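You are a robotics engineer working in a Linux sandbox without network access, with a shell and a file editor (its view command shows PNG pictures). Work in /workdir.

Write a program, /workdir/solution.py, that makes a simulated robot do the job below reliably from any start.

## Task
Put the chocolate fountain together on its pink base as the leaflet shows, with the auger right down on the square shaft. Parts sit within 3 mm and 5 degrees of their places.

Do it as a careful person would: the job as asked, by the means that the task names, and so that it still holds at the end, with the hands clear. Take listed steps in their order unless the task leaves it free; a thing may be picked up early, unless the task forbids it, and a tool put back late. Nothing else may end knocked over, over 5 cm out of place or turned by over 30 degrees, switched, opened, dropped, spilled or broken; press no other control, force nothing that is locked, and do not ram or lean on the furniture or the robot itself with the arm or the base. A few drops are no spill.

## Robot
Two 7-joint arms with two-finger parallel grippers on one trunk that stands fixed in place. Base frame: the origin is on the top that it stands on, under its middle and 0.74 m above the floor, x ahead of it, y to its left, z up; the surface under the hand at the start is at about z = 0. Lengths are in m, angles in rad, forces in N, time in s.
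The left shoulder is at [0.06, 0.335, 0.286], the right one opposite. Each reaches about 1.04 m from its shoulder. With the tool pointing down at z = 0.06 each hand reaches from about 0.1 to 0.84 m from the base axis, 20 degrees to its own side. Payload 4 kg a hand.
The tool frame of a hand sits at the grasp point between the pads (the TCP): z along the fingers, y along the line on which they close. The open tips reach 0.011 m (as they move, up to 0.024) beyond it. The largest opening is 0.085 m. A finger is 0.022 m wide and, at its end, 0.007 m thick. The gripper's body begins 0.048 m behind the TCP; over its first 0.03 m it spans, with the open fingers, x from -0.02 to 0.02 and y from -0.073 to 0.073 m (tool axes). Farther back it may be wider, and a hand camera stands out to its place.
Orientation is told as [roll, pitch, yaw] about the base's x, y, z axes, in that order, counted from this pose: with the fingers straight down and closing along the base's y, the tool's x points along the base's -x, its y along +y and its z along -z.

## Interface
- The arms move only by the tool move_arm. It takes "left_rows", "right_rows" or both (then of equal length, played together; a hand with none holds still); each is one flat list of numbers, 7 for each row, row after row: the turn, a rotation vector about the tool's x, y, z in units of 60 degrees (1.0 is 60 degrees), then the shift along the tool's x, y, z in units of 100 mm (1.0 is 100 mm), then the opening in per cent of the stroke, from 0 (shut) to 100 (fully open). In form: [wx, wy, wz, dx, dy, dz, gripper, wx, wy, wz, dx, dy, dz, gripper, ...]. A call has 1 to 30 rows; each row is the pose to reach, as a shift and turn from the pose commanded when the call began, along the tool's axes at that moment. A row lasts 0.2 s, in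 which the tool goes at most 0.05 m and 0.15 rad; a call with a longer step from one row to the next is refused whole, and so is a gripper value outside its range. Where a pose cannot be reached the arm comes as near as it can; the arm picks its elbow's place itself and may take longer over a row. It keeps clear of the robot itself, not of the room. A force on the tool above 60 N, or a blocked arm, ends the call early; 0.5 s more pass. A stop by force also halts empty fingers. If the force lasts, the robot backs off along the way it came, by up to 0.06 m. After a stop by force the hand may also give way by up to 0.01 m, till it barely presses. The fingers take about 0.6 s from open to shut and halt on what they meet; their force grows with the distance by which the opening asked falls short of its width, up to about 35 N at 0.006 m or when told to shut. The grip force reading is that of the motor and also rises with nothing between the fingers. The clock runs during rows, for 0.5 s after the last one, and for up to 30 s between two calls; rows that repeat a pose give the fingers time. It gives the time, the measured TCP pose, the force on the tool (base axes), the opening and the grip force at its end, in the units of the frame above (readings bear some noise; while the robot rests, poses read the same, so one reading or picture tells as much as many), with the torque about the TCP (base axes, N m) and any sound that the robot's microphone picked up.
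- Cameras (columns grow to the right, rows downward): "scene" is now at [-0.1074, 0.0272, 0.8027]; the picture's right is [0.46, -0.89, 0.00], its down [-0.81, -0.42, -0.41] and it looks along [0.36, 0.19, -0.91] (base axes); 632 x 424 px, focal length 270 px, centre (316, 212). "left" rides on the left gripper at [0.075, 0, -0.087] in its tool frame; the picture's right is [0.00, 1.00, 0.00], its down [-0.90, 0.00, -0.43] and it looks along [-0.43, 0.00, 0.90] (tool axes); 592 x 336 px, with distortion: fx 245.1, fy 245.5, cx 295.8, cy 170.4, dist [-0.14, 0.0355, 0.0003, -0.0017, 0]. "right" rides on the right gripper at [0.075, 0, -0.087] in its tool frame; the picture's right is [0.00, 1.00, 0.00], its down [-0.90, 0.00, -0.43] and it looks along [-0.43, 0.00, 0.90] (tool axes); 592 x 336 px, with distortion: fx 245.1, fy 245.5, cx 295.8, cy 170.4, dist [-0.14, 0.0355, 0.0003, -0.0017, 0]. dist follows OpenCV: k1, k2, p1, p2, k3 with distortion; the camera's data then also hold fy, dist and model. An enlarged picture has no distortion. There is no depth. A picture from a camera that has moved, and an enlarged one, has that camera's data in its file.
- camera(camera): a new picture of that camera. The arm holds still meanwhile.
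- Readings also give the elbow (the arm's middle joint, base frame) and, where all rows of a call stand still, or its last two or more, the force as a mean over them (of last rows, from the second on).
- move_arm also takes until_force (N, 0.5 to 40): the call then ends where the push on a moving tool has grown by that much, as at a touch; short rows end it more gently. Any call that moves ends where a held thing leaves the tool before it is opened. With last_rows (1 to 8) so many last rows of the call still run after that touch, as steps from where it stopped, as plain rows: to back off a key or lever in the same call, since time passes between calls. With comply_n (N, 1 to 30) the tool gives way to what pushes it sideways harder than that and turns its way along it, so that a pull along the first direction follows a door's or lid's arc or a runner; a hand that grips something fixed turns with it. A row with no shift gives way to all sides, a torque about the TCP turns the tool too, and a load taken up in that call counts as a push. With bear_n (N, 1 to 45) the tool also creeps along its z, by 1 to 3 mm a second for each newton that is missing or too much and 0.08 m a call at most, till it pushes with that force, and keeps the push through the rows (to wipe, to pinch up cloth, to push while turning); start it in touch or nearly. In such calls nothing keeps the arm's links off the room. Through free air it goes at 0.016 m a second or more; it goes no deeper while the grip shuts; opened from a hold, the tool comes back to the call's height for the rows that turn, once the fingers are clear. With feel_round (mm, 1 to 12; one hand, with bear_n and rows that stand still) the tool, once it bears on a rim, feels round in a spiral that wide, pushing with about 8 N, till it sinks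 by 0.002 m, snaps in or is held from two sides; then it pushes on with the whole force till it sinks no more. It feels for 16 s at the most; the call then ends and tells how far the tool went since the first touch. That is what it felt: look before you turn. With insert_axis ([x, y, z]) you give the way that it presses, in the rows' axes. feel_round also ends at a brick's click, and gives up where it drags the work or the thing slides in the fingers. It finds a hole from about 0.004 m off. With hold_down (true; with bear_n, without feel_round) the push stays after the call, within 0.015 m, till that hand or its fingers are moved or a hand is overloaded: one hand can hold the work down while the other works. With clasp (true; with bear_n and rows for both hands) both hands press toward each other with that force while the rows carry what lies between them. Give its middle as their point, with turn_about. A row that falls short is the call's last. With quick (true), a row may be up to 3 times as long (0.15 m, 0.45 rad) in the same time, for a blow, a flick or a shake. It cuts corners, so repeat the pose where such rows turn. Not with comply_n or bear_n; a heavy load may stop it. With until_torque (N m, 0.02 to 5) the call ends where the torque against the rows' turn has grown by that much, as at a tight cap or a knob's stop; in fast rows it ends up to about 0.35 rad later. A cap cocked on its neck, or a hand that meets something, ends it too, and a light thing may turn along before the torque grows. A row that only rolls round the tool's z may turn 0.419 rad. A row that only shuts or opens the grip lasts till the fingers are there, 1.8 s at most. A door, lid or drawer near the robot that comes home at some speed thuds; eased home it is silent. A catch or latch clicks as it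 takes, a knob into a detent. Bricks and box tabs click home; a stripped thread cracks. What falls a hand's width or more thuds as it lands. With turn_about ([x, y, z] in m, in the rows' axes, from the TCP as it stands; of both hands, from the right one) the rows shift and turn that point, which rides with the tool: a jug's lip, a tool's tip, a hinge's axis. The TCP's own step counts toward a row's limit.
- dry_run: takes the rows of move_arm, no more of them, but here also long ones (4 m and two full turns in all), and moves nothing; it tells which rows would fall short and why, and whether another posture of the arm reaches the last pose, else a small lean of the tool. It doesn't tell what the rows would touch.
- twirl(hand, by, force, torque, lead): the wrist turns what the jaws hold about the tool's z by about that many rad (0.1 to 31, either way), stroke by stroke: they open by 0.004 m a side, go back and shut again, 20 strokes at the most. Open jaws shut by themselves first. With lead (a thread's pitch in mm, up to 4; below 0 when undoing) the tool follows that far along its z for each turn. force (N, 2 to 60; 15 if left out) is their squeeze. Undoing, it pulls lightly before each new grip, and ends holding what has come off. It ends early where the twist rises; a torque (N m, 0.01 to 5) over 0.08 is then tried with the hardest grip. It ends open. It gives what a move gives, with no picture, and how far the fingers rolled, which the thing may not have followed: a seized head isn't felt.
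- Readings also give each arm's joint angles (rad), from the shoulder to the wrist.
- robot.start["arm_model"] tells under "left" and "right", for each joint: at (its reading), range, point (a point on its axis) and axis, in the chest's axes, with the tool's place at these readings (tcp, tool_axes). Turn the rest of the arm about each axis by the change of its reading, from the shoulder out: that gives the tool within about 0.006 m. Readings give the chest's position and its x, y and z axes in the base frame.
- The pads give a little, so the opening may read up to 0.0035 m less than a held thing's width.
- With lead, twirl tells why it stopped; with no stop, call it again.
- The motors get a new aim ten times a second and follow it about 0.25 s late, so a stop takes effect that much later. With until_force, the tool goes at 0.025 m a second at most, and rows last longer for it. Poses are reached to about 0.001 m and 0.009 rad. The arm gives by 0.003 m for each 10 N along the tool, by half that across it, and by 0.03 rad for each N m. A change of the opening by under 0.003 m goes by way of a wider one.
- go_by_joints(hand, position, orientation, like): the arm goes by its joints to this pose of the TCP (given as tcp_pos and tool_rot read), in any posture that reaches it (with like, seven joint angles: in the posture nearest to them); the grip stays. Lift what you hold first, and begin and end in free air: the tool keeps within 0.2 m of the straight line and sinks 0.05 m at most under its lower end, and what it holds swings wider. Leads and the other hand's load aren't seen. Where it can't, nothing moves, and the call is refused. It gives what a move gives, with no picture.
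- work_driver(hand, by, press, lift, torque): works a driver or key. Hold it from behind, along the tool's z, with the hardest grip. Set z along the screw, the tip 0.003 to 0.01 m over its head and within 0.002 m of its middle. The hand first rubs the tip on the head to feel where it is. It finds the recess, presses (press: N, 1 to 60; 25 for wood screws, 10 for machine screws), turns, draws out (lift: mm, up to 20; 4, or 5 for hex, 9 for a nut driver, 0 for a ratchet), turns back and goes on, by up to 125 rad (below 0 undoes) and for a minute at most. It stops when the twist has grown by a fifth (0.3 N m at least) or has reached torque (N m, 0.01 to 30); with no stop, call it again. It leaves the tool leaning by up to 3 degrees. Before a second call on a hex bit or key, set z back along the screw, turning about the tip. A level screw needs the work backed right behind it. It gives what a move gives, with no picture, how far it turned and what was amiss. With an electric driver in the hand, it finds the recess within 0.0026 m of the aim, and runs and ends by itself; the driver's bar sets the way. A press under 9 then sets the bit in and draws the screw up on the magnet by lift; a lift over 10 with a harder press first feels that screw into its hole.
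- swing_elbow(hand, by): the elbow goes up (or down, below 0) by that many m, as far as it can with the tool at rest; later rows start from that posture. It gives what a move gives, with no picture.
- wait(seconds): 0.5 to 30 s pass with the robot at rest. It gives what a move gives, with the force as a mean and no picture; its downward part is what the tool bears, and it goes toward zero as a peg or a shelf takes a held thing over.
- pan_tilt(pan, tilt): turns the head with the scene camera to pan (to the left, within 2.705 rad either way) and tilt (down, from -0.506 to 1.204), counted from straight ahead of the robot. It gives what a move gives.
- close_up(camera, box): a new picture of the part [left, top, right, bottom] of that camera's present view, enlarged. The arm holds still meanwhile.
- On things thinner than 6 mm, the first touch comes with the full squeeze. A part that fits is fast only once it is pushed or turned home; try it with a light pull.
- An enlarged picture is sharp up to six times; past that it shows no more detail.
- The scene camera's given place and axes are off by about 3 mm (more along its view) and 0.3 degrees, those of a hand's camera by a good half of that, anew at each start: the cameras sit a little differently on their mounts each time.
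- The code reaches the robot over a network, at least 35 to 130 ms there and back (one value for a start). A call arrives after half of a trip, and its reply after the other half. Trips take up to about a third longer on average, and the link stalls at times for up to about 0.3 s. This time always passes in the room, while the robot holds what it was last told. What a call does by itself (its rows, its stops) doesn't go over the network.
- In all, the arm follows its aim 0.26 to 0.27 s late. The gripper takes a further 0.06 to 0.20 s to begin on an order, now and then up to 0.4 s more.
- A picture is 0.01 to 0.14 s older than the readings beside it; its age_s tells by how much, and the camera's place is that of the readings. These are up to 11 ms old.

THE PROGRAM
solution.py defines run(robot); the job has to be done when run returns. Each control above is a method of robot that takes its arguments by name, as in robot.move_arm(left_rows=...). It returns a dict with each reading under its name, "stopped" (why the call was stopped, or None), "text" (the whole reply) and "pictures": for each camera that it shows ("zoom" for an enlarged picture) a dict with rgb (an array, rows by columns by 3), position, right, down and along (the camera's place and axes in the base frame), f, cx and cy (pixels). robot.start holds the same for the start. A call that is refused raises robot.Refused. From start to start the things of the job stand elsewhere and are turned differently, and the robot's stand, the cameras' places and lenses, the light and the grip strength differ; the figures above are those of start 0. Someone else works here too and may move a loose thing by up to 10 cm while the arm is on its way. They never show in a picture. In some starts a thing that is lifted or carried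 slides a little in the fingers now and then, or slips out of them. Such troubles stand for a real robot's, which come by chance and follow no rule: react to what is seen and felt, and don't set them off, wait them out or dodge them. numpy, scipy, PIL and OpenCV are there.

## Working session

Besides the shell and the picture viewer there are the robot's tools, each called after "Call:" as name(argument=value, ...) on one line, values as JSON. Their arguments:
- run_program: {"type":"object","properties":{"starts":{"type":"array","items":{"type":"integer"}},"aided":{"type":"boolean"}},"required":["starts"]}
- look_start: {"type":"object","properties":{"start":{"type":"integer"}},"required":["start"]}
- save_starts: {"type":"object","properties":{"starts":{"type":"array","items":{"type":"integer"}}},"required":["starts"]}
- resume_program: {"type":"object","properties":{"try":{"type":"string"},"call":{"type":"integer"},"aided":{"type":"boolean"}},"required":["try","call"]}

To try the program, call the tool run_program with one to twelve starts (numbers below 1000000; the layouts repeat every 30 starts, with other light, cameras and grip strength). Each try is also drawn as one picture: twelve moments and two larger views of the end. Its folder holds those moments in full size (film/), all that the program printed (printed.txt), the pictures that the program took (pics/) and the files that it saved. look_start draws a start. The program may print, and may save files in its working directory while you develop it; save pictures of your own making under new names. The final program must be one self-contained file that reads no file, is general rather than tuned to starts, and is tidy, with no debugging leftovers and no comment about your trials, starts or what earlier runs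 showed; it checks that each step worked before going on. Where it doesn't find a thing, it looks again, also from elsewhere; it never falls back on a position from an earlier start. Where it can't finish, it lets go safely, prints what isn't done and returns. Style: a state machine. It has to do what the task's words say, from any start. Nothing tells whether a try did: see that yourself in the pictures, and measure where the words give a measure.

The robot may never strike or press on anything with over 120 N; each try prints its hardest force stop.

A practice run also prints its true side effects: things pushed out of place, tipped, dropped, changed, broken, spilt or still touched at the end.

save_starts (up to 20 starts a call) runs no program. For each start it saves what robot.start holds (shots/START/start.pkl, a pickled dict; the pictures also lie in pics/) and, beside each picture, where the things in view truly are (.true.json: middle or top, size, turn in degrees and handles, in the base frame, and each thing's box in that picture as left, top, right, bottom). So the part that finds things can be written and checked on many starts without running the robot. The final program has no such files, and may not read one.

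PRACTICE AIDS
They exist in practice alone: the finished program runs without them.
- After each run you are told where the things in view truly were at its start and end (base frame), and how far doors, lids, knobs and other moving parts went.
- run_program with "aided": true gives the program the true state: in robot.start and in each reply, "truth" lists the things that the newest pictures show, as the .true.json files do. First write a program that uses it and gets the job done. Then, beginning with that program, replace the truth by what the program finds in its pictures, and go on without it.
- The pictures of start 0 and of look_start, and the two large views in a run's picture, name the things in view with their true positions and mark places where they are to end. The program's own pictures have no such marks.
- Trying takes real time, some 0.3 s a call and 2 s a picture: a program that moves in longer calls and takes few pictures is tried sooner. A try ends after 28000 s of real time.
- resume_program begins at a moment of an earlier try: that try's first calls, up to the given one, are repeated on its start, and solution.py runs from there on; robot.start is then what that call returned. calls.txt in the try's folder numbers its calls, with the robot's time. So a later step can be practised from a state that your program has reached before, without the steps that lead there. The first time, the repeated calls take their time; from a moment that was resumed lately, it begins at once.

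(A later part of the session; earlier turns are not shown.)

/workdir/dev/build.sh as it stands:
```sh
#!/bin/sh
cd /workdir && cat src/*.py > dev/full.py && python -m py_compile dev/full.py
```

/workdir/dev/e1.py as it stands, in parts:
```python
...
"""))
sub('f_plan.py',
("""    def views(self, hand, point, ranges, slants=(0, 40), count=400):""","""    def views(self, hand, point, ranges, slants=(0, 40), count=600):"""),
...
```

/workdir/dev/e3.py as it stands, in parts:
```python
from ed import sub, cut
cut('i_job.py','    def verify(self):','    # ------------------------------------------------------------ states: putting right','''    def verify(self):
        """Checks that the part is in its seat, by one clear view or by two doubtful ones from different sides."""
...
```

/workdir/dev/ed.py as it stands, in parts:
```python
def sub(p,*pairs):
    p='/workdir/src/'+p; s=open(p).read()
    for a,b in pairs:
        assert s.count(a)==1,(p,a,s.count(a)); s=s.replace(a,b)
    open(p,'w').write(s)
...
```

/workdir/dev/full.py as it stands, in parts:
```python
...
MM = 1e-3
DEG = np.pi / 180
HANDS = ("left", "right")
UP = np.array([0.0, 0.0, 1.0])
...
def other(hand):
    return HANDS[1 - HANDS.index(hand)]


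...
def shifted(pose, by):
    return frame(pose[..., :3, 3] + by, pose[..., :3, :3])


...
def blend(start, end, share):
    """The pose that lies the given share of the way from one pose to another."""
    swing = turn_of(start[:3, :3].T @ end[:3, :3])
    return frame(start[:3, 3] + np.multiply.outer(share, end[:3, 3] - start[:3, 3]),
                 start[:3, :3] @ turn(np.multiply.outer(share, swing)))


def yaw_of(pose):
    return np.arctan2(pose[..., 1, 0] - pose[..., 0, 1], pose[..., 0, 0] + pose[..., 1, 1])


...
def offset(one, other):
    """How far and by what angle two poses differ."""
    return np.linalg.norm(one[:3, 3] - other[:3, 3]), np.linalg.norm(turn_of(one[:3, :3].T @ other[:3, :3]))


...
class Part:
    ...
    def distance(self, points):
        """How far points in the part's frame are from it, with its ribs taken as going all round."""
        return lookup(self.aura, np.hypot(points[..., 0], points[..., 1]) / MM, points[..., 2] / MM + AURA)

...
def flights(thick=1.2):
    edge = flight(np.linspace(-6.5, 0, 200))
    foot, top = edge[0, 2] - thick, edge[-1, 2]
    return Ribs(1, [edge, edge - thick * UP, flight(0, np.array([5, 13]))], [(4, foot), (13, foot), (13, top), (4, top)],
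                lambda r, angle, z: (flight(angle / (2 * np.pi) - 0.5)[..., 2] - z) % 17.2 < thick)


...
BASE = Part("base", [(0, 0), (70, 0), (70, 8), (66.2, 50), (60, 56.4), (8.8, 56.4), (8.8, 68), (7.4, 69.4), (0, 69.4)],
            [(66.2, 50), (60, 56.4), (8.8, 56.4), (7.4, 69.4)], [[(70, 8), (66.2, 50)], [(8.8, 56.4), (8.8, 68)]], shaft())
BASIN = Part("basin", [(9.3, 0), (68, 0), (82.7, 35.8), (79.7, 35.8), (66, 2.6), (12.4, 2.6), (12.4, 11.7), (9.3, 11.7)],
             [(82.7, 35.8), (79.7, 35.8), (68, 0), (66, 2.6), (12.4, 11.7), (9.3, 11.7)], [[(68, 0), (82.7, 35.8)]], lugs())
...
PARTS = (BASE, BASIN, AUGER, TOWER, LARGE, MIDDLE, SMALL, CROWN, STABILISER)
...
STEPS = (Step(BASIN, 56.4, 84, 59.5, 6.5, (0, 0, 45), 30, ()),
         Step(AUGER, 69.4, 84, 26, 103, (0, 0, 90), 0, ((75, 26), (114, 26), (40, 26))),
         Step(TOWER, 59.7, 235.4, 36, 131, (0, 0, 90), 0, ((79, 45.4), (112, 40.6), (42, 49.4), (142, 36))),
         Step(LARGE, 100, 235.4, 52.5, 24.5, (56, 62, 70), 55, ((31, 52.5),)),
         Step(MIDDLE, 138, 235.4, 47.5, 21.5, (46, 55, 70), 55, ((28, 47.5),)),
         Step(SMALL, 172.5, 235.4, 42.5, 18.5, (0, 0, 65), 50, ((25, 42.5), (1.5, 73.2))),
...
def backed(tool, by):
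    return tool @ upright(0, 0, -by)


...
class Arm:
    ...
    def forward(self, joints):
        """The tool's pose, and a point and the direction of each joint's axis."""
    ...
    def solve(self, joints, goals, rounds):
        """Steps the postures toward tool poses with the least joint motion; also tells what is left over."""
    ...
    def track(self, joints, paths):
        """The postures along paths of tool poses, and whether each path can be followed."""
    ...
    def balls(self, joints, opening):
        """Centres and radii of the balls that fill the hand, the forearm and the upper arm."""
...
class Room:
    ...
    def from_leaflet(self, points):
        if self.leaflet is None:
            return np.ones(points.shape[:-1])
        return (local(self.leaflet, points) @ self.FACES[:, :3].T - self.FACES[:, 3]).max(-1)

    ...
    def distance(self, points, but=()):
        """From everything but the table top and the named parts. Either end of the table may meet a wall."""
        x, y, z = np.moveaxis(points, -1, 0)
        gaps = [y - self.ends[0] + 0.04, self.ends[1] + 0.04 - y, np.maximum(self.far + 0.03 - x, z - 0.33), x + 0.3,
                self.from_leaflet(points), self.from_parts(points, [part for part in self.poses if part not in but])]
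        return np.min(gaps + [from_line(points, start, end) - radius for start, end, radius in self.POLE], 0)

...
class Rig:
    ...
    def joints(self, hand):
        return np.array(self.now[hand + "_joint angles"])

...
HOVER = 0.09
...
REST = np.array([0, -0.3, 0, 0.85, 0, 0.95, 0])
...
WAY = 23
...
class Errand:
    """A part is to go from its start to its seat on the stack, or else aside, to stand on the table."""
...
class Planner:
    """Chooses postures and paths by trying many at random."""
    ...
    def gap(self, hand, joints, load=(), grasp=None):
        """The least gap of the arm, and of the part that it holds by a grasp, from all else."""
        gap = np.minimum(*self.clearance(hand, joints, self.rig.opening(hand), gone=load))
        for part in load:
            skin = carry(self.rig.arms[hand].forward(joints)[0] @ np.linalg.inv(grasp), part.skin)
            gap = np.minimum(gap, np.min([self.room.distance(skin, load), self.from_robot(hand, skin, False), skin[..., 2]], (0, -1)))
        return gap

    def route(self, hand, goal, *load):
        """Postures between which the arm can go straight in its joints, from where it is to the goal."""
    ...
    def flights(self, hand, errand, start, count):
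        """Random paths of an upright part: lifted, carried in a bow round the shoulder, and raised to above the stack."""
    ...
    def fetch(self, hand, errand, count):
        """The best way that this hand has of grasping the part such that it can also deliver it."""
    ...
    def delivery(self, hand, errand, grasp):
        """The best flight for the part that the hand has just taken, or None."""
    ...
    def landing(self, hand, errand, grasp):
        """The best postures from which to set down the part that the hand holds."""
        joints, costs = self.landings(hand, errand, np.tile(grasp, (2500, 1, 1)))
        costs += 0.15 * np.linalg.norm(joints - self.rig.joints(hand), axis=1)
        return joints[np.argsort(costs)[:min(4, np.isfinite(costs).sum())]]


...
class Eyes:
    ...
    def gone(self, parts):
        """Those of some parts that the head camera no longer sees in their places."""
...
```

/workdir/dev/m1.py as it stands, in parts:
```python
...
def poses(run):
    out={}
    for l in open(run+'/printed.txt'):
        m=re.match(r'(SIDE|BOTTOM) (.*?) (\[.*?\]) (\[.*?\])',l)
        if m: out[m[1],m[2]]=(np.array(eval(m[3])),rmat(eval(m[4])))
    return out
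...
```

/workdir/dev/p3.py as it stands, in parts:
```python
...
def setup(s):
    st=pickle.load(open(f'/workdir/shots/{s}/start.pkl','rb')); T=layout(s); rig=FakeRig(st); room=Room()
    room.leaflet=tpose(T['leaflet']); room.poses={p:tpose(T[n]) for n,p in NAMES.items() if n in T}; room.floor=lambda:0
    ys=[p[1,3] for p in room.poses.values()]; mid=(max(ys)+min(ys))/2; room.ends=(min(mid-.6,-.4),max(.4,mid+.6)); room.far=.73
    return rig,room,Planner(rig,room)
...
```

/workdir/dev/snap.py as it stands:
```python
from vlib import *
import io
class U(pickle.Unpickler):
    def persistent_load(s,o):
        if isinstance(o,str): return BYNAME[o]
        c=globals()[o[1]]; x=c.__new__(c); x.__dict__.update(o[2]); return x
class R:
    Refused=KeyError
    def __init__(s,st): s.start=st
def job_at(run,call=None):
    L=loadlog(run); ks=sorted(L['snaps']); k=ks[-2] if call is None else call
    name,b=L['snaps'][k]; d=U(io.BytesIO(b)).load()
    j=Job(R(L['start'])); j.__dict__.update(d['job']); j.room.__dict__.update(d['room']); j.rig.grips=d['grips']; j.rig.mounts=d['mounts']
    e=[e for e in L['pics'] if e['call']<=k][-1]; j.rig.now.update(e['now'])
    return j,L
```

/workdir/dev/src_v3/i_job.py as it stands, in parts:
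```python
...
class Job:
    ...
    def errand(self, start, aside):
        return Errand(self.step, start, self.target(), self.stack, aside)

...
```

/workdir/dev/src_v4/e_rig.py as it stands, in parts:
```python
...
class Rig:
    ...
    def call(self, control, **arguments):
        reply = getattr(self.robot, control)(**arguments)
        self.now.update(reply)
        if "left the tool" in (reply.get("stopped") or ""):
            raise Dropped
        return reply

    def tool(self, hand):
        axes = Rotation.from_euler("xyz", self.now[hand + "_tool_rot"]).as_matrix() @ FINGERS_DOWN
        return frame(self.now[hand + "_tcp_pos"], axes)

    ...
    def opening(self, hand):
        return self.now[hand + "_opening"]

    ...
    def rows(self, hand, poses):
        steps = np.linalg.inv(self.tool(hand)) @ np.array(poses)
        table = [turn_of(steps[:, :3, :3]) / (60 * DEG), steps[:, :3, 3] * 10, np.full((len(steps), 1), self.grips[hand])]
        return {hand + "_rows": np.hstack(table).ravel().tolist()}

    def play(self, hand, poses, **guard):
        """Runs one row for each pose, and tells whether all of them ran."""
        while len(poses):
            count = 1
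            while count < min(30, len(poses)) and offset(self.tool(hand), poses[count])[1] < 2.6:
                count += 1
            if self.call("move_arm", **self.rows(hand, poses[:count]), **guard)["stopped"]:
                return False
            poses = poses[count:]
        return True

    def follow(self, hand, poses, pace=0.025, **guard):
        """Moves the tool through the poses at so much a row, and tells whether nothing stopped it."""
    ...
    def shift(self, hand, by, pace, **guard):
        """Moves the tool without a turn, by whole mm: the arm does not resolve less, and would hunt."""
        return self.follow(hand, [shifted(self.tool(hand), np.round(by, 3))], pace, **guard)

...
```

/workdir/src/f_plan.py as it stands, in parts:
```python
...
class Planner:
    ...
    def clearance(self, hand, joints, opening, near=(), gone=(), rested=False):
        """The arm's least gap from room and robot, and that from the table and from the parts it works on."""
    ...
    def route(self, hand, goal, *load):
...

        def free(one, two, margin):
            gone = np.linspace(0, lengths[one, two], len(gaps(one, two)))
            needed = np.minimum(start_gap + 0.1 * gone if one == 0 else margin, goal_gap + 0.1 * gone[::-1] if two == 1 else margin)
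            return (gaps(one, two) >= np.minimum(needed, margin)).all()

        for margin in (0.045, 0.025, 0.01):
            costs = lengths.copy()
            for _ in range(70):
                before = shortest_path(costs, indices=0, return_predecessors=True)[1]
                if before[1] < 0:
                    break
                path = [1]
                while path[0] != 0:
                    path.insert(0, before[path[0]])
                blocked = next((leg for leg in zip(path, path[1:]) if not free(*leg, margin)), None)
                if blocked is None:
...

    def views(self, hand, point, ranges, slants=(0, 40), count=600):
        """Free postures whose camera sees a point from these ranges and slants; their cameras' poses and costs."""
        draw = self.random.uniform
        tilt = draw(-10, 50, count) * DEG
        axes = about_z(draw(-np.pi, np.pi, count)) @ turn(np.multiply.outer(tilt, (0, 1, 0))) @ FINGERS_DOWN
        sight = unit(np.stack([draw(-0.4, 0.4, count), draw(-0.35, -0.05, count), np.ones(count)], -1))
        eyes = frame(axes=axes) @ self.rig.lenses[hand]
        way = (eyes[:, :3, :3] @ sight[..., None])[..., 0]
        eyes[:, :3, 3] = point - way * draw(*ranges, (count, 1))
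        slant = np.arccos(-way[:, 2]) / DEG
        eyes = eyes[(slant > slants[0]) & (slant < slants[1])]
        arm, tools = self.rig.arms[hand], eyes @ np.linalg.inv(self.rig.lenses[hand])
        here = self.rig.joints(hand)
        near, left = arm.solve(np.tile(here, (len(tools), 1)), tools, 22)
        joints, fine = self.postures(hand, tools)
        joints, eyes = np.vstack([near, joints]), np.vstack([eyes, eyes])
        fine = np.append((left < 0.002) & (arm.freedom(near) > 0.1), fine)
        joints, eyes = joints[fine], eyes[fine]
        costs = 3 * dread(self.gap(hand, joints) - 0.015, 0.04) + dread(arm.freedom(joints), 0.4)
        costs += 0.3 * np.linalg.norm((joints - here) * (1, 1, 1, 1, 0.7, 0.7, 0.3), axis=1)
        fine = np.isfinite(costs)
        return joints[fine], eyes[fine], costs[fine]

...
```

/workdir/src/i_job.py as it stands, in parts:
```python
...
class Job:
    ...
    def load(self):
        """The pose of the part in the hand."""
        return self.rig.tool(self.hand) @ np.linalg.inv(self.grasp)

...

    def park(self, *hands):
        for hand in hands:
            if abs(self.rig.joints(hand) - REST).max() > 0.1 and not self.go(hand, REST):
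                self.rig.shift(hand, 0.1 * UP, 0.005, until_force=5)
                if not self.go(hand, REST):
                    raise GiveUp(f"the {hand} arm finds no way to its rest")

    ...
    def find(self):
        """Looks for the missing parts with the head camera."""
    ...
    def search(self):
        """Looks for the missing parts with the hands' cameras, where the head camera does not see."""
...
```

```bash
cd /workdir; sed -n '/INJECT/,$p' runs/030_start61/log.txt | cut -c1-200 | head -16; for f in runs/030*/log.txt; do python - "$f" <<'E'
import sys,re
L=open(sys.argv[1]).read().split('\n')
for i,l in enumerate(L):
    if 'REAL DROP' in l or 'INJECT' in l:
        name=re.search(r'(?:DROP|INJECT)(?: in insert)? (\w+)',l)[1]
        z=re.search(r'\[([^\]]*)\]',l)[1].split()[2]
        t=next((x for x in L[i+1:] if re.search(r'(standing|rummage|refit) (\w+ )?'+name,x) and ' T[' in x),'')
        print(sys.argv[1][5:16],'REAL' if 'REAL' in l else 'ins ' if 'insert' in l else 'inj ',name,'z',z,'->',t[t.find(' T['):])
E
done
```

```text
   INJECT auger 10 42 [338.48 526.22 150.  ] y-107 l0.2
#111 t273 cpu99 recover auger left
   #113 move_arm left t276 F[-0.2  0.3  0.5] M[-0.01  0.02  0.01] o56.6 [331.5  490.43 239.28] y-112 l0.6 ['heard: thud, thud']
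#113 t276 cpu99 review auger left
   [45] standing scene basin m0.67 c0.99 r0.39 dz-0.2 [301.89 123.62  56.41] y-26 l0.0 T[303, 123, 74] z56 y-116 l0
#118 t282 cpu101 find auger left
   !! MOVED auger [-2.886, -0.063, -0.727] -> [-2.913, -0.066, -0.727] 90
   !! MOVED auger [-2.913, -0.066, -0.727] -> [-2.92, -0.066, -0.727] 90
   [46] standing scene auger NONE m0.22 c0.93 r0.23 dz0.0 [  66.93 -134.28    0.03] y61 l0.0 T[-2922, -67, -727] z-745 y-174 l90
   [47] standing scene auger NONE m0.17 c0.58 r0.19 dz0.0 [86.41 46.78  0.01] y97 l0.0 T[-2922, -67, -727] z-745 y-174 l90
   [48] standing scene auger NONE m0.08 c0.87 r0.06 dz0.0 [  19.25 -314.69   -0.01] y149 l0.0 T[-2922, -67, -727] z-745 y-174 l90
   [49] standing scene auger NONE m0.14 c1.00 r0.15 dz0.0 [ 25.84 294.45  -0.01] y79 l0.0 T[-2922, -67, -727] z-745 y-174 l90
   [50] standing scene auger NONE m0.16 c0.90 r0.15 dz0.0 [  79.81 -127.33   -0.04] y-71 l0.0 T[-2922, -67, -727] z-745 y-174 l90
   [51] standing scene auger NONE m0.18 c0.78 r0.19 dz0.0 [ 16.39 327.7   -0.01] y47 l0.0 T[-2922, -67, -727] z-745 y-174 l90
   [52] standing scene auger NONE m0.08 c0.94 r0.08 dz0.0 [528.95 281.77   0.04] y49 l0.0 T[-2922, -67, -727] z-745 y-174 l90
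   [53] standing scene auger NONE m0.16 c0.95 r0.16 dz0.0 [79.5  73.68  0.02] y29 l0.0 T[-2922, -67, -727] z-745 y-174 l90
030_start60 inj  auger z 100. ->  T[368, 649, 13] z-5 y3 l90
030_start60 REAL small z 95.59 ->  T[177, -22, 15] z0 y-12 l0
030_start61 inj  auger z 150. ->  T[-2922, -67, -727] z-745 y-174 l90
030_start62 inj  small z 35. ->  T[344, 21, 15] z0 y121 l0
030_start63 inj  tower z 35. ->  T[355, 295, 78] z0 y-145 l0
030_start64 inj  auger z 60. ->  T[319, 216, 13] z-5 y-71 l90
030_start64 inj  tower z 35. ->  T[375, 367, 78] z0 y-57 l0
030_start64 inj  large z 224.56 ->  T[251, -155, 18] z0 y-77 l0
030_start65 inj  auger z 100. ->  T[291, -38, 13] z-1 y171 l90
030_start65 REAL auger z 23.84 ->  T[330, -47, 13] z-5 y-180 l90
030_start65 REAL auger z 149.16 ->  T[159, -45, 13] z-3 y-79 l90
030_start65 REAL tower z 36.46 ->  T[236, 271, 78] z0 y-91 l0
030_start65 inj  large z 200. ->  T[397, -304, 34] z0 y-21 l16
030_start65 inj  middle z 85.62 ->  T[212, -352, 16] z0 y-169 l0
030_start65 inj  crown z 35. ->  T[434, 255, 14] z0 y17 l0
030_start66 inj  stabiliser z 35. ->  T[257, -308, 17] z0 y106 l0
030_start67 inj  tower z 35. ->  T[252, 339, 78] z0 y121 l0
030_start67 inj  large z 196.2 ->  T[234, -136, 18] z0 y122 l0
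030_start68 inj  basin z 98. ->  T[285, 311, 48] z-18 y-126 l28
030_start68 inj  auger z 150. ->  T[129, 486, 13] z-5 y-88 l90
030_start68 inj  tower z 35. ->  T[436, 513, 26] z-8 y112 l90
030_start69 inj  auger z 35. ->  T[297, 293, 83] z0 y-54 l0
030_start69 inj  crown z 60. ->  T[281, 94, 14] z0 y-125 l0
030_start69 inj  stabiliser z 105.68 ->  T[351, -177, 17] z0 y-88 l0
030_start71 REAL basin z 35.23 ->  T[572, -319, 18] z0 y-118 l0
030_start71 inj  auger z 150. ->  T[265, -287, 13] z-2 y106 l90
030_start71 REAL auger z 74.83 ->  T[272, -303, 13] z-2 y109 l90
030_start71 inj  crown z 35. ->  T[324, -413, 14] z0 y-46 l0
030_start71 REAL stabiliser z 212.93 ->  T[317, 133, 13] z-20 y48 l114
```

```bash
cd /workdir/dev; sh build.sh; cat > q2.py <<'E'
from snap import *
j,L=job_at('030_start71',588)
e=L['pics'][188]; j.rig.now.update(e['now']); h=j.hand
print(j.room.leaflet[:3,3],yaw_of(j.room.leaflet)/DEG, j.room.ends,j.room.far, j.plan.lift)
q=j.rig.joints(h); print(q, j.rig.now[h+'_elbow'])
arm=j.rig.arms[h]; c,r=arm.balls(q,0.016); print((j.room.from_leaflet(c)-r)[-18:].round(3))
print('gap',j.planner.gap(h,q[None],(j.part,),j.grasp))
er=replace(j.plan.errand,start=j.load())
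t=time.time(); J=j.planner.landing(h,er,j.grasp); print(J,time.time()-t)
for g in J: print(j.planner.gap(h,g[None],(j.part,),j.grasp), arm.forward(g)[0][:3,3], j.planner.route(h,g,(j.part,),j.grasp))
E
python q2.py; sed -n '/ prepare stabiliser/,/ bring stabiliser/p' ../runs/030_start71/log.txt | head -20 | cut -c1-170
```

```text
[ 0.194 -0.022  0.   ] 93.0 (np.float64(-0.64), np.float64(0.55)) 0.71 [0.021 0.065 0.1  ]
[ 1.159  1.21   0.148  0.408 -0.044  1.861  0.674] [0.2236, 0.0248, 0.4342]
[0.134 0.148 0.161 0.183 0.205 0.229 0.202 0.181 0.16  0.14  0.119 0.109 0.032 0.006 0.01  0.035 0.059 0.084]
gap [0.006]
[[-0.401  1.12  -0.055  1.601 -1.122  1.357  2.719]
 [ 0.126  1.328 -0.637  1.097 -0.631  1.025  2.071]
 [ 0.126  1.598 -1.313  1.132  0.349  0.479  1.294]
 [-0.116  1.111  0.473  1.796 -1.5    1.658  2.901]] 2.968393087387085
[0.039] [ 0.55  -0.219  0.084] None
[0.026] [0.513 0.164 0.086] None
[0.022] [0.531 0.284 0.086] None
[0.037] [ 0.548 -0.238  0.084] None
#576 t1453 cpu702 prepare stabiliser right
   plan stabiliser ASIDE at23 slack24 right cost 9.97 tilt 96
#576 t1453 cpu709 approach stabiliser right
   [186] refit right stabiliser m0.80 c1.00 r0.75 dz0.0 [320.27 117.46  18.75] y73 l113.9 T[317, 133, 13] z-20 y48 l114
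   [187] refit right stabiliser m0.86 c1.00 r0.81 dz0.0 [320.37 117.15  18.93] y73 l114.0 T[317, 133, 13] z-20 y48 l114
#587 t1504 cpu711 take stabiliser right
   #588 move_arm right t1505 F[0.1 0.4 1.3] M[ 0.    0.   -0.01] o16.1 [319.88 117.27  19.3 ] y73 l114.0 
#588 t1505 cpu711 remove stabiliser right
   [188] held right stabiliser SLIDESEARCH m0.66 c0.46 r0.68 dz0.4 [342.37 181.37 118.01] y72 l114.0 T[338, 197, 112] z80 y48 l114
   #592 move_arm right t1525 F[-0.1  0.4  0.6] M[ 0.    0.01 -0.01] o16.1 [342.57 182.27  18.51] y72 l114.0 ["stopped in row 17 (right hand): TOUCH"]
   nominal [342.57 182.27  18.51] y72 l114.0 mid [339.18 196.95  11.79] T[339, 198, 13] z-20 y48 l114 o16.1
#592 t1525 cpu717 recover stabiliser right
   #594 move_arm right t1528 F[-0.1  0.  -0.2] M[0.04 0.02 0.  ] o39.6 [345.71 205.87  85.08] y71 l113.6 ['the right upper arm leant on something, up to 58 N', 'hardest p
#594 t1528 cpu717 review stabiliser right
   #595 move_arm right t1532 F[ 0.2  0.3 -0.1] M[0.   0.03 0.02] o39.6 [345.92 202.52 112.2 ] y72 l113.2 ['the right upper arm leant on something, up to 58 N', 'hardest p
   REFUSED move_arm row 1 steps farther than a row can; nothing moved
   GIVEUP Refused('row 1 steps farther than a row can; nothing moved') f self.call("move_arm", **self.rows(hand, poses[:count]), **guard)["stopped"]:
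       ~~~~~~~~~^^^^^^^^^^^^^^^^^^^^^^^^^^^^^^^^^^^^^^^^^^^^^^^^^^^^^^^
  File "solution.py", line 2038, in _c
    try: r=_call(s,control,**k)
```

View /workdir/runs/030_start71/film.png

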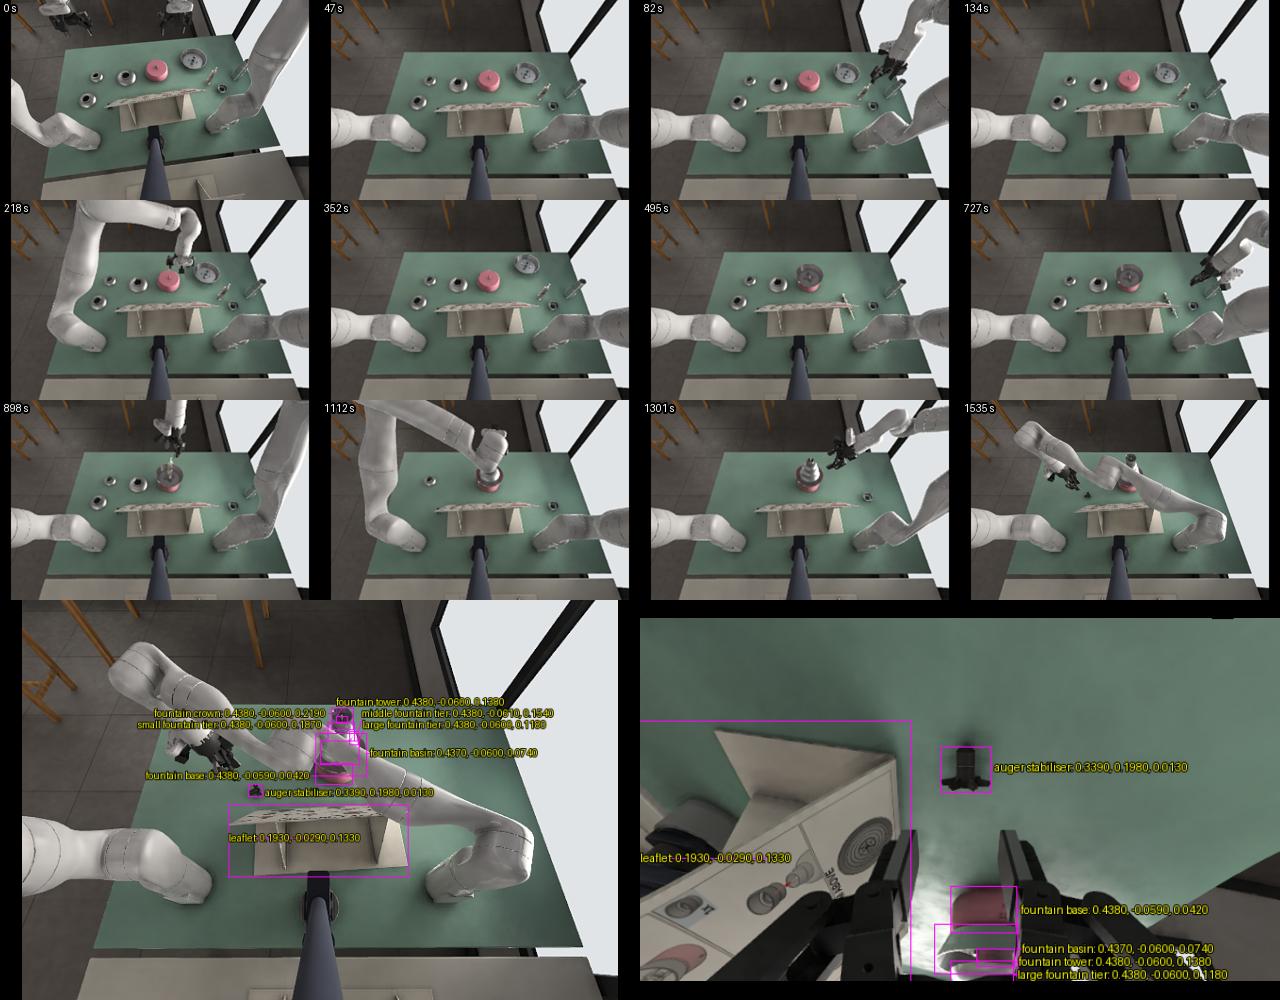

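```bash
cd /workdir/dev; cat >> q2.py <<'E'
P=j.planner
def edge(a,b):
    s=np.linspace(0,1,30)[:,None]; return (P.gap(h,a+s*(b-a),(j.part,),j.grasp)*1000).round().astype(int)
t=time.time(); print(edge(q,REST),time.time()-t); print(edge(J[0],REST)); print(edge(q,q-np.array([0,.5,0,0,0,0,0])))
print(j.rig.joints(other(h)))
E
python q2.py | tail -8
```

```text
[0.039] [ 0.55  -0.219  0.084] None
[0.026] [0.513 0.164 0.086] None
[0.022] [0.531 0.284 0.086] None
[0.037] [ 0.548 -0.238  0.084] None
[ 6  5  4  4  4  3  5  7 10 13 15 17 19 21 23 25 26 27 28 31 34 35 35 35 35 36 36 36 36 37] 0.01045989990234375
[39 39 38 38 38 38 38 38 38 38 38 38 38 38 38 38 37 37 37 37 37 37 37 37 37 37 37 37 37 37]
[ 6  7  7  7  8  8  8  9  9 10 10 11 11 11 12 12 13 13 14 14 15 15 16 16 17 17 18 18 19 19]
[ 0.019 -0.302  0.009  0.853  0.009  0.944 -0.003]
```

```bash
cd /workdir/dev; cat p5.py; grep -h -E "^ +plan" ../runs/030*/log.txt | awk '{for(i=1;i<=NF;i++) if($i=="cost") print $2,$3,$(i+1)}' | sort | awk '{k=$1" "($2=="ASIDE"||$2=="tier"?$2:""); a[k]=a[k]" "$3} END{for(k in a) print k":"a[k]}'
```

```text
from p3 import *
if __name__=='__main__':
  mode=sys.argv[1]; rng=np.random.default_rng(0)
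  for s in map(int,sys.argv[2:]):
    rig,room,pl=setup(s); room.lost=set(); stack=(BASE,); B=room.poses[BASE]; out=[]; t=time.time()
    for step in STEPS:
        part=step.part; seat=shifted(B,UP*step.seat*MM)
        lean={'l':{AUGER:90,TOWER:92.5,CROWN:78,STABILISER:115},'f':{SMALL:180,CROWN:180,TOWER:180,STABILISER:180},'u':{LARGE:0,MIDDLE:0,BASIN:0},'b':{TOWER:83,CROWN:78,STABILISER:115,AUGER:75}}[mode].get(part)
        if lean is None or part not in room.poses: room.poses[part]=seat; stack+=(part,); continue
        old=room.poses[part]
        for _ in range(300):
            m=old[:2,3]+(B[:2,3]-old[:2,3])*rng.random()+rng.normal(0,.06,2); P=rest(part,lean,*m,rng.uniform(0,7))
            if mode=='b': P=shifted(rest(part,lean,*(B[:2,3]+rng.normal(0,.04 if part.size<.05 else .015,2)),rng.uniform(0,7)),UP*(.06 if part.size<.05 else rng.uniform(.06,.08)))
            if room.distance(carry(P,part.skin),(part,)).min()>(.003 if mode!='b' else 0): break
        room.poses[part]=P
        e=Errand(step,P,seat,stack,True)
        es=[replace(e,step=replace(step,fingertip=h,width=w,slack=9)) for h,w in step.waists] if lean>40 else [replace(e,step=replace(step,tilts=(0,0,step.tilts[2]),slack=9))]
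        ps=[pl.fetch(h,e,600) for h in HANDS for e in es]; p=min(ps,key=lambda p:p.cost); e=p.errand
        if np.isfinite(p.cost):
            q,_=rig.arms[p.hand].solve(p.joints,shifted(e.start@p.grasp,p.lift),15); rig.q[p.hand]=q; rig.o=e.step.width*MM
            J=pl.landing(p.hand,e,p.grasp); r=None
            for k,g in enumerate(J):
                r=pl.route(p.hand,g,(part,),p.grasp)
                if r is not None: break
            out.append(f"{part.name[:3]}{e.step.fingertip:.0f} {p.cost:.1f}/t{180-lean_of(p.grasp)/DEG:.0f}/v{180-lean_of(e.start@p.grasp)/DEG:.0f}/"+('NOROUTE%d'%len(J) if r is None else f"l{lean_of(rig.arms[p.hand].forward(g)[0]@np.linalg.inv(p.grasp))/DEG:.0f}/r{k}.{len(r)}"))
            rig.q[p.hand]=REST.copy(); rig.o=.085
        else: out.append(f'{part.name[:3]} NOPLAN r{np.linalg.norm(part.middle(P)[:2]-B[:2,3])*1000:.0f}')
        room.poses[part]=seat; stack+=(part,)
    print(f'{s:2}',' | '.join(out),f'{time.time()-t:.0f}s',flush=True)
small tier: 2.34 2.40 2.49 2.68 2.73 2.90 3.00 3.11 3.13 3.33 3.63 5.39 5.64
crown : 2.32 2.46 2.48 2.49 2.56 2.59 2.68 2.74 2.95 3.06 3.58 3.61 3.88 4.51
tower : 2.38 2.39 2.51 2.54 2.57 2.65 2.67 2.82 2.84 2.90 3.03 3.26 3.37 3.44 4.11 7.67
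stabiliser : 2.25 2.27 2.32 2.35 2.35 2.36 2.36 2.39 2.44 2.44 2.45 2.56 2.69 6.23
large tier: 0.96 2.62 2.65 2.75 2.77 2.78 2.81 2.86 2.86 2.87 2.88 2.95 2.99 4.61 6.34
tower ASIDE: 0.86
basin : 2.23 2.24 2.25 2.25 2.25 2.26 2.36 2.41 2.54 2.66 2.82 2.95 3.00 3.01 3.31 6.65
basin ASIDE: 3.10
auger ASIDE: 0.97 1.18 1.50 1.54 2.98 4.85 7.60 8.46
auger : 2.33 2.44 2.47 2.59 2.80 2.93 2.99 2.99 3.39 3.43 3.82 4.03 4.45 4.53 4.54 4.95 5.22 5.84 5.92
stabiliser ASIDE: 9.97
middle tier: 2.41 2.44 2.55 2.60 2.61 2.63 2.95 2.96 3.04 3.06 3.09 3.29 5.20 7.41
```

```bash
cd /workdir/dev; cat p3.py | head -40; cat > e4.py <<'E'
from ed import sub, cut
sub('f_plan.py',
("""            needed = np.minimum(start_gap + 0.1 * gone if one == 0 else margin, goal_gap + 0.1 * gone[::-1] if two == 1 else margin)
            return (gaps(one, two) >= np.minimum(needed, margin)).all()

        for margin in (0.045, 0.025, 0.01):""","""            rise = min(0.1, 4 * margin) * gone
            needed = np.minimum(start_gap + rise if one == 0 else margin, goal_gap + rise[::-1] if two == 1 else margin)
            return (gaps(one, two) >= np.minimum(needed, margin)).all()

        for margin in (0.045, 0.025, 0.01, 0.004):"""),
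("for _ in range(70):","for _ in range(120):"),
("""    def views(self""","""    def way_out(self, hand, goal, near):
        \"\"\"The last pose on the straight way to a goal before the arm would come too close to something.\"\"\"
        tools = blend(self.rig.tool(hand), goal, np.linspace(0, 1, 10))
        postures = self.rig.arms[hand].track(self.rig.joints(hand)[None], tools[None])[0][0]
        gaps = self.clearance(hand, postures, self.rig.opening(hand), gone=near)[0]
        return tools[np.logical_and.accumulate(gaps >= min(gaps[0], 0.004) - 0.003)][-1]

    def views(self"""))
sub('e_rig.py',
("""            if self.call("move_arm", **self.rows(hand, poses[:count]), **guard)["stopped"]:
                return False
""","""            reply = self.call("move_arm", **self.rows(hand, poses[:count]), **guard)
            if reply["stopped"] or offset(self.tool(hand), poses[count - 1])[0] > 0.02:
                return False
"""))
sub('i_job.py',
("""                self.rig.shift(hand, 0.1 * UP, 0.005, until_force=5)
""","""                self.withdraw(hand, shifted(self.rig.tool(hand), 0.1 * UP), until_force=5)
"""),
("""    def park(self, *hands):""","""    def withdraw(self, hand, goal, **guard):
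        \"\"\"Moves an empty hand straight toward a pose, as far as the arm has room.\"\"\"
        self.rig.follow(hand, [self.planner.way_out(hand, goal, PARTS if self.grips_near(hand) else ())], 0.012, **guard)

    def park(self, *hands):"""))
E
echo
```

```text
from vlib import *
class FakeRig:
    def __init__(s,st):
        s.arms={h:Arm(st['arm_model'][h],st['chest position']) for h in HANDS}; s.q={h:REST.copy() for h in HANDS}
    def joints(s,h): return s.q[h]
    o=.085
    def opening(s,h): return s.o
    def tool(s,h): return s.arms[h].forward(s.q[h])[0]
def setup(s):
    st=pickle.load(open(f'/workdir/shots/{s}/start.pkl','rb')); T=layout(s); rig=FakeRig(st); room=Room()
    room.leaflet=tpose(T['leaflet']); room.poses={p:tpose(T[n]) for n,p in NAMES.items() if n in T}; room.floor=lambda:0
    ys=[p[1,3] for p in room.poses.values()]; mid=(max(ys)+min(ys))/2; room.ends=(min(mid-.6,-.4),max(.4,mid+.6)); room.far=.73
    return rig,room,Planner(rig,room)
def rest(part,lean,x,y,yaw,spin=0):
    R=about_z(yaw)@turn((0,lean*DEG,0))@about_z(spin); P=frame((0,0,0),R); P=shifted(P,-part.middle(P)*(1,1,0)+(x,y,-carry(P,part.skin)[:,2].min())); return P
if __name__=='__main__':
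  mode=sys.argv[1]; rng=np.random.default_rng(0)
  for s in map(int,sys.argv[2:]):
    rig,room,pl=setup(s); stack=(BASE,); B=room.poses[BASE]; out=[]; t=time.time()
    for step in STEPS:
        part=step.part; seat=shifted(B,UP*step.seat*MM)
        if part not in room.poses: room.poses[part]=seat; stack+=(part,); out.append('-'); continue
        if mode!='n':
            lean={'l':{AUGER:90,TOWER:92.5,CROWN:78,STABILISER:115},'f':{SMALL:180,CROWN:180}}[mode].get(part)
            if lean is None: room.poses[part]=seat; stack+=(part,); continue
            old=room.poses[part]
            for _ in range(100):
                m=old[:2,3]+(B[:2,3]-old[:2,3])*rng.random()+rng.normal(0,.06,2); P=rest(part,lean,*m,rng.uniform(0,7))
                if room.distance(carry(P,part.skin),(part,)).min()>.003: break
            room.poses[part]=P
        e=Errand(step,room.poses[part],seat,stack,mode!='n')
        ps=[pl.fetch(h,e,600) for h in HANDS]; p=min(ps,key=lambda p:p.cost)
        if np.isfinite(p.cost):
            q,_=rig.arms[p.hand].solve(p.joints,shifted(e.start@p.grasp,p.lift),15); rig.q[p.hand]=q; rig.o=step.width*MM
            if mode=='n':
                F=pl.delivery(p.hand,e,p.grasp)
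                if F is None: out.append(f'{p.cost:.1f}NODELIV')
                else:
                    m=part.middle(F[-WAY:]); g=room.distance(m*(1,1,0)+.02*UP,stack+(part,))-part.radius
                    out.append(f"{p.cost:4.1f}/h{F[-WAY,2,3]*1000:3.0f}/o{(g[1:]<0).sum():2}")
```

```bash
cd /workdir/dev; python - <<'E'
s=open('e4.py').read()
s=s.replace("def way_out(self, hand, goal, near):","def way_out(self, hand, goal):").replace("gone=near)[0]","gone=PARTS)[0]")
s=s.replace("self.planner.way_out(hand, goal, PARTS if self.grips_near(hand) else ())], 0.012, **guard)","self.planner.way_out(hand, goal)], pace, **guard)").replace("def withdraw(self, hand, goal, **guard):","def withdraw(self, hand, goal, pace, **guard):").replace("0.1 * UP), until_force=5)","0.1 * UP), 0.005, until_force=5)")
s+='''
sub('i_job.py',
("""        self.rig.follow(self.hand, [backed(self.rig.tool(self.hand), HOVER)], 0.012)
""","""        self.withdraw(self.hand, backed(self.rig.tool(self.hand), HOVER), 0.012)
"""),
("""        self.rig.shift(self.hand, UP * max(0.25 - self.rig.tool(self.hand)[2, 3], 0), 0.005, until_force=5)
""","""        tool = self.rig.tool(self.hand)
        self.withdraw(self.hand, shifted(tool, UP * max(0.25 - tool[2, 3], 0)), 0.005, until_force=5)
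"""),
("""            for count in (600, 2000):
                plans = [self.planner.fetch(hand, errand, count) for hand in HANDS for errand in errands]
                plans = [plan for plan in plans if np.isfinite(plan.cost)]
                if plans:
                    self.plan = min(plans, key=lambda plan: plan.cost + 0.5 * (plan.hand != self.gauged_by))
                    self.hand = self.plan.hand
                    return self.approach if self.plan.errand.aside else self.gauge
""","""            plans = []
            for count in (600, 2000):
                if all(plan.cost > 5 for plan in plans):
                    plans += [self.planner.fetch(hand, errand, count) for hand in HANDS for errand in errands]
            plan = min(plans, key=lambda plan: plan.cost + 0.5 * (plan.hand != self.gauged_by))
            if np.isfinite(plan.cost):
                self.plan, self.hand = plan, plan.hand
                return self.approach if plan.errand.aside else self.gauge
"""))
'''
open('e4.py','w').write(s)
E
python e4.py; sh build.sh; python q2.py | head -14 | cut -c1-150
cat > p6.py <<'E'
from p3 import *
import full
W=float(sys.argv[1])
if W:
    full.LIFTS=(0.02, 0.04, 0.07, 0.1, 0.15, 0.25)
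    def exposure(self, part, flights):
        places = flights[:, -WAY:, :3, 3]
        gaps = self.room.distance(places * (1, 1, 0) + 0.02 * UP, (part,)) - part.radius
        lengths = np.linalg.norm(np.diff(places[..., :2], axis=1), axis=-1)
        return (lengths * (1 + 8 * np.clip(1 - gaps[:, 1:] / 0.03, 0, 1))).sum(1) + W * places[..., 2].mean(1)
    Planner.exposure=exposure
for s in map(int,sys.argv[2:]):
    rig,room,pl=setup(s); room.lost=set(); stack=(BASE,); B=room.poses[BASE]; out=[]; t=time.time()
    for step in STEPS[:3]:
        part=step.part; seat=shifted(B,UP*step.seat*MM)
        if part in room.poses and part is not BASIN:
            e=Errand(step,room.poses[part],seat,stack,False)
            p=min([pl.fetch(h,e,600) for h in HANDS],key=lambda p:p.cost)
            q,_=rig.arms[p.hand].solve(p.joints,e.start@p.grasp,15); rig.q[p.hand]=q; rig.o=step.width*MM
            F=pl.delivery(p.hand,e,p.grasp); z=F[-WAY:,2,3]*1000; P=F[-WAY:,:3,3]
            Q=rig.arms[p.hand].track(q[None],(F@p.grasp)[None])[0][0]; g=pl.clearance(p.hand,Q,rig.o,stack,(part,),True)[0].min()
            out.append(f"{part.name} c{p.cost:.1f} h{z[0]:3.0f} mean{z.mean():3.0f} len{np.linalg.norm(np.diff(P[:,:2],axis=0),axis=1).sum()*1000:.0f} gap{g*1000:.0f}")
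            rig.q[p.hand]=REST.copy(); rig.o=.085
        room.poses[part]=seat; stack+=(part,)
    print(s,' | '.join(out),flush=True)
E
(python p6.py 0 0 1 2 3 4 5 6 7 9 10 11 12 > o0.txt &); python p6.py 15 0 1 2 3 4 5 6 7 9 10 11 12 > o1.txt; sleep 5; cat o0.txt; echo; cat o1.txt
```

```text
[ 0.194 -0.022  0.   ] 93.0 (np.float64(-0.64), np.float64(0.55)) 0.71 [0.021 0.065 0.1  ]
[ 1.159  1.21   0.148  0.408 -0.044  1.861  0.674] [0.2236, 0.0248, 0.4342]
[0.134 0.148 0.161 0.183 0.205 0.229 0.202 0.181 0.16  0.14  0.119 0.109 0.032 0.006 0.01  0.035 0.059 0.084]
gap [0.006]
[[-0.401  1.12  -0.055  1.601 -1.122  1.357  2.719]
 [ 0.126  1.328 -0.637  1.097 -0.631  1.025  2.071]
 [ 0.126  1.598 -1.313  1.132  0.349  0.479  1.294]
 [-0.116  1.111  0.473  1.796 -1.5    1.658  2.901]] 3.066105604171753
[0.039] [ 0.55  -0.219  0.084] None
[0.026] [0.513 0.164 0.086] [[ 1.159  1.21   0.148  0.408 -0.044  1.861  0.674]
 [ 0.974  0.649  0.732  0.744  0.186  1.507  0.646]
 [ 0.324  1.016 -0.391  0.924 -0.601  1.109  1.696]
 [ 0.126  1.328 -0.637  1.097 -0.631  1.025  2.071]]
[0.022] [0.531 0.284 0.086] [[ 1.159  1.21   0.148  0.408 -0.044  1.861  0.674]
0 auger c5.7 h150 mean150 len437 gap58 | tower c2.8 h130 mean231 len181 gap49
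1 auger c2.8 h100 mean100 len432 gap32 | tower c2.4 h 35 mean128 len406 gap91
2 auger c4.5 h150 mean150 len375 gap76 | tower c3.4 h 60 mean164 len326 gap91
3 tower c2.8 h 35 mean144 len328 gap69
4 auger c5.2 h100 mean100 len428 gap44 | tower c2.9 h 35 mean 95 len599 gap57
5 auger c3.7 h100 mean100 len491 gap69 | tower c8.4 h 35 mean 97 len614 gap18
6 auger c3.7 h100 mean100 len334 gap73 | tower c2.4 h 35 mean107 len498 gap125
7 auger c2.9 h100 mean100 len462 gap69 | tower c3.0 h 35 mean111 len443 gap54
9 auger c4.3 h 35 mean 53 len553 gap39 | tower c2.9 h 35 mean111 len485 gap35
10 auger c5.7 h100 mean100 len540 gap34 | tower c2.3 h 35 mean123 len407 gap58
11 auger c3.1 h100 mean100 len336 gap38 | tower c2.6 h 35 mean 98 len528 gap31
12 auger c4.0 h150 mean150 len392 gap44 | tower c2.4 h 35 mean115 len409 gap78

0 auger c6.4 h 20 mean 56 len431 gap47 | tower c5.1 h121 mean228 len202 gap49
1 auger c3.8 h 20 mean 39 len538 gap35 | tower c3.6 h 20 mean107 len474 gap89
2 auger c5.3 h 20 mean 44 len503 gap40 | tower c4.5 h 20 mean102 len425 gap42
3 tower c4.1 h 20 mean 98 len438 gap69
4 auger c5.9 h100 mean100 len433 gap44 | tower c3.6 h 20 mean 73 len653 gap57
5 auger c4.6 h 20 mean 32 len666 gap71 | tower c9.3 h 20 mean 77 len644 gap18
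6 auger c4.2 h 40 mean 49 len592 gap53 | tower c3.3 h 20 mean 88 len523 gap104
7 auger c3.4 h 20 mean 44 len468 gap69 | tower c4.2 h 20 mean104 len447 gap39
9 auger c4.7 h 20 mean 42 len553 gap38 | tower c3.9 h 20 mean 97 len503 gap35
10 auger c6.1 h 20 mean 46 len460 gap34 | tower c3.4 h 20 mean114 len407 gap59
11 auger c4.0 h 20 mean 56 len353 gap30 | tower c3.5 h 20 mean 74 len590 gap30
12 auger c5.0 h 20 mean 43 len469 gap28 | tower c3.4 h 20 mean107 len404 gap78
```

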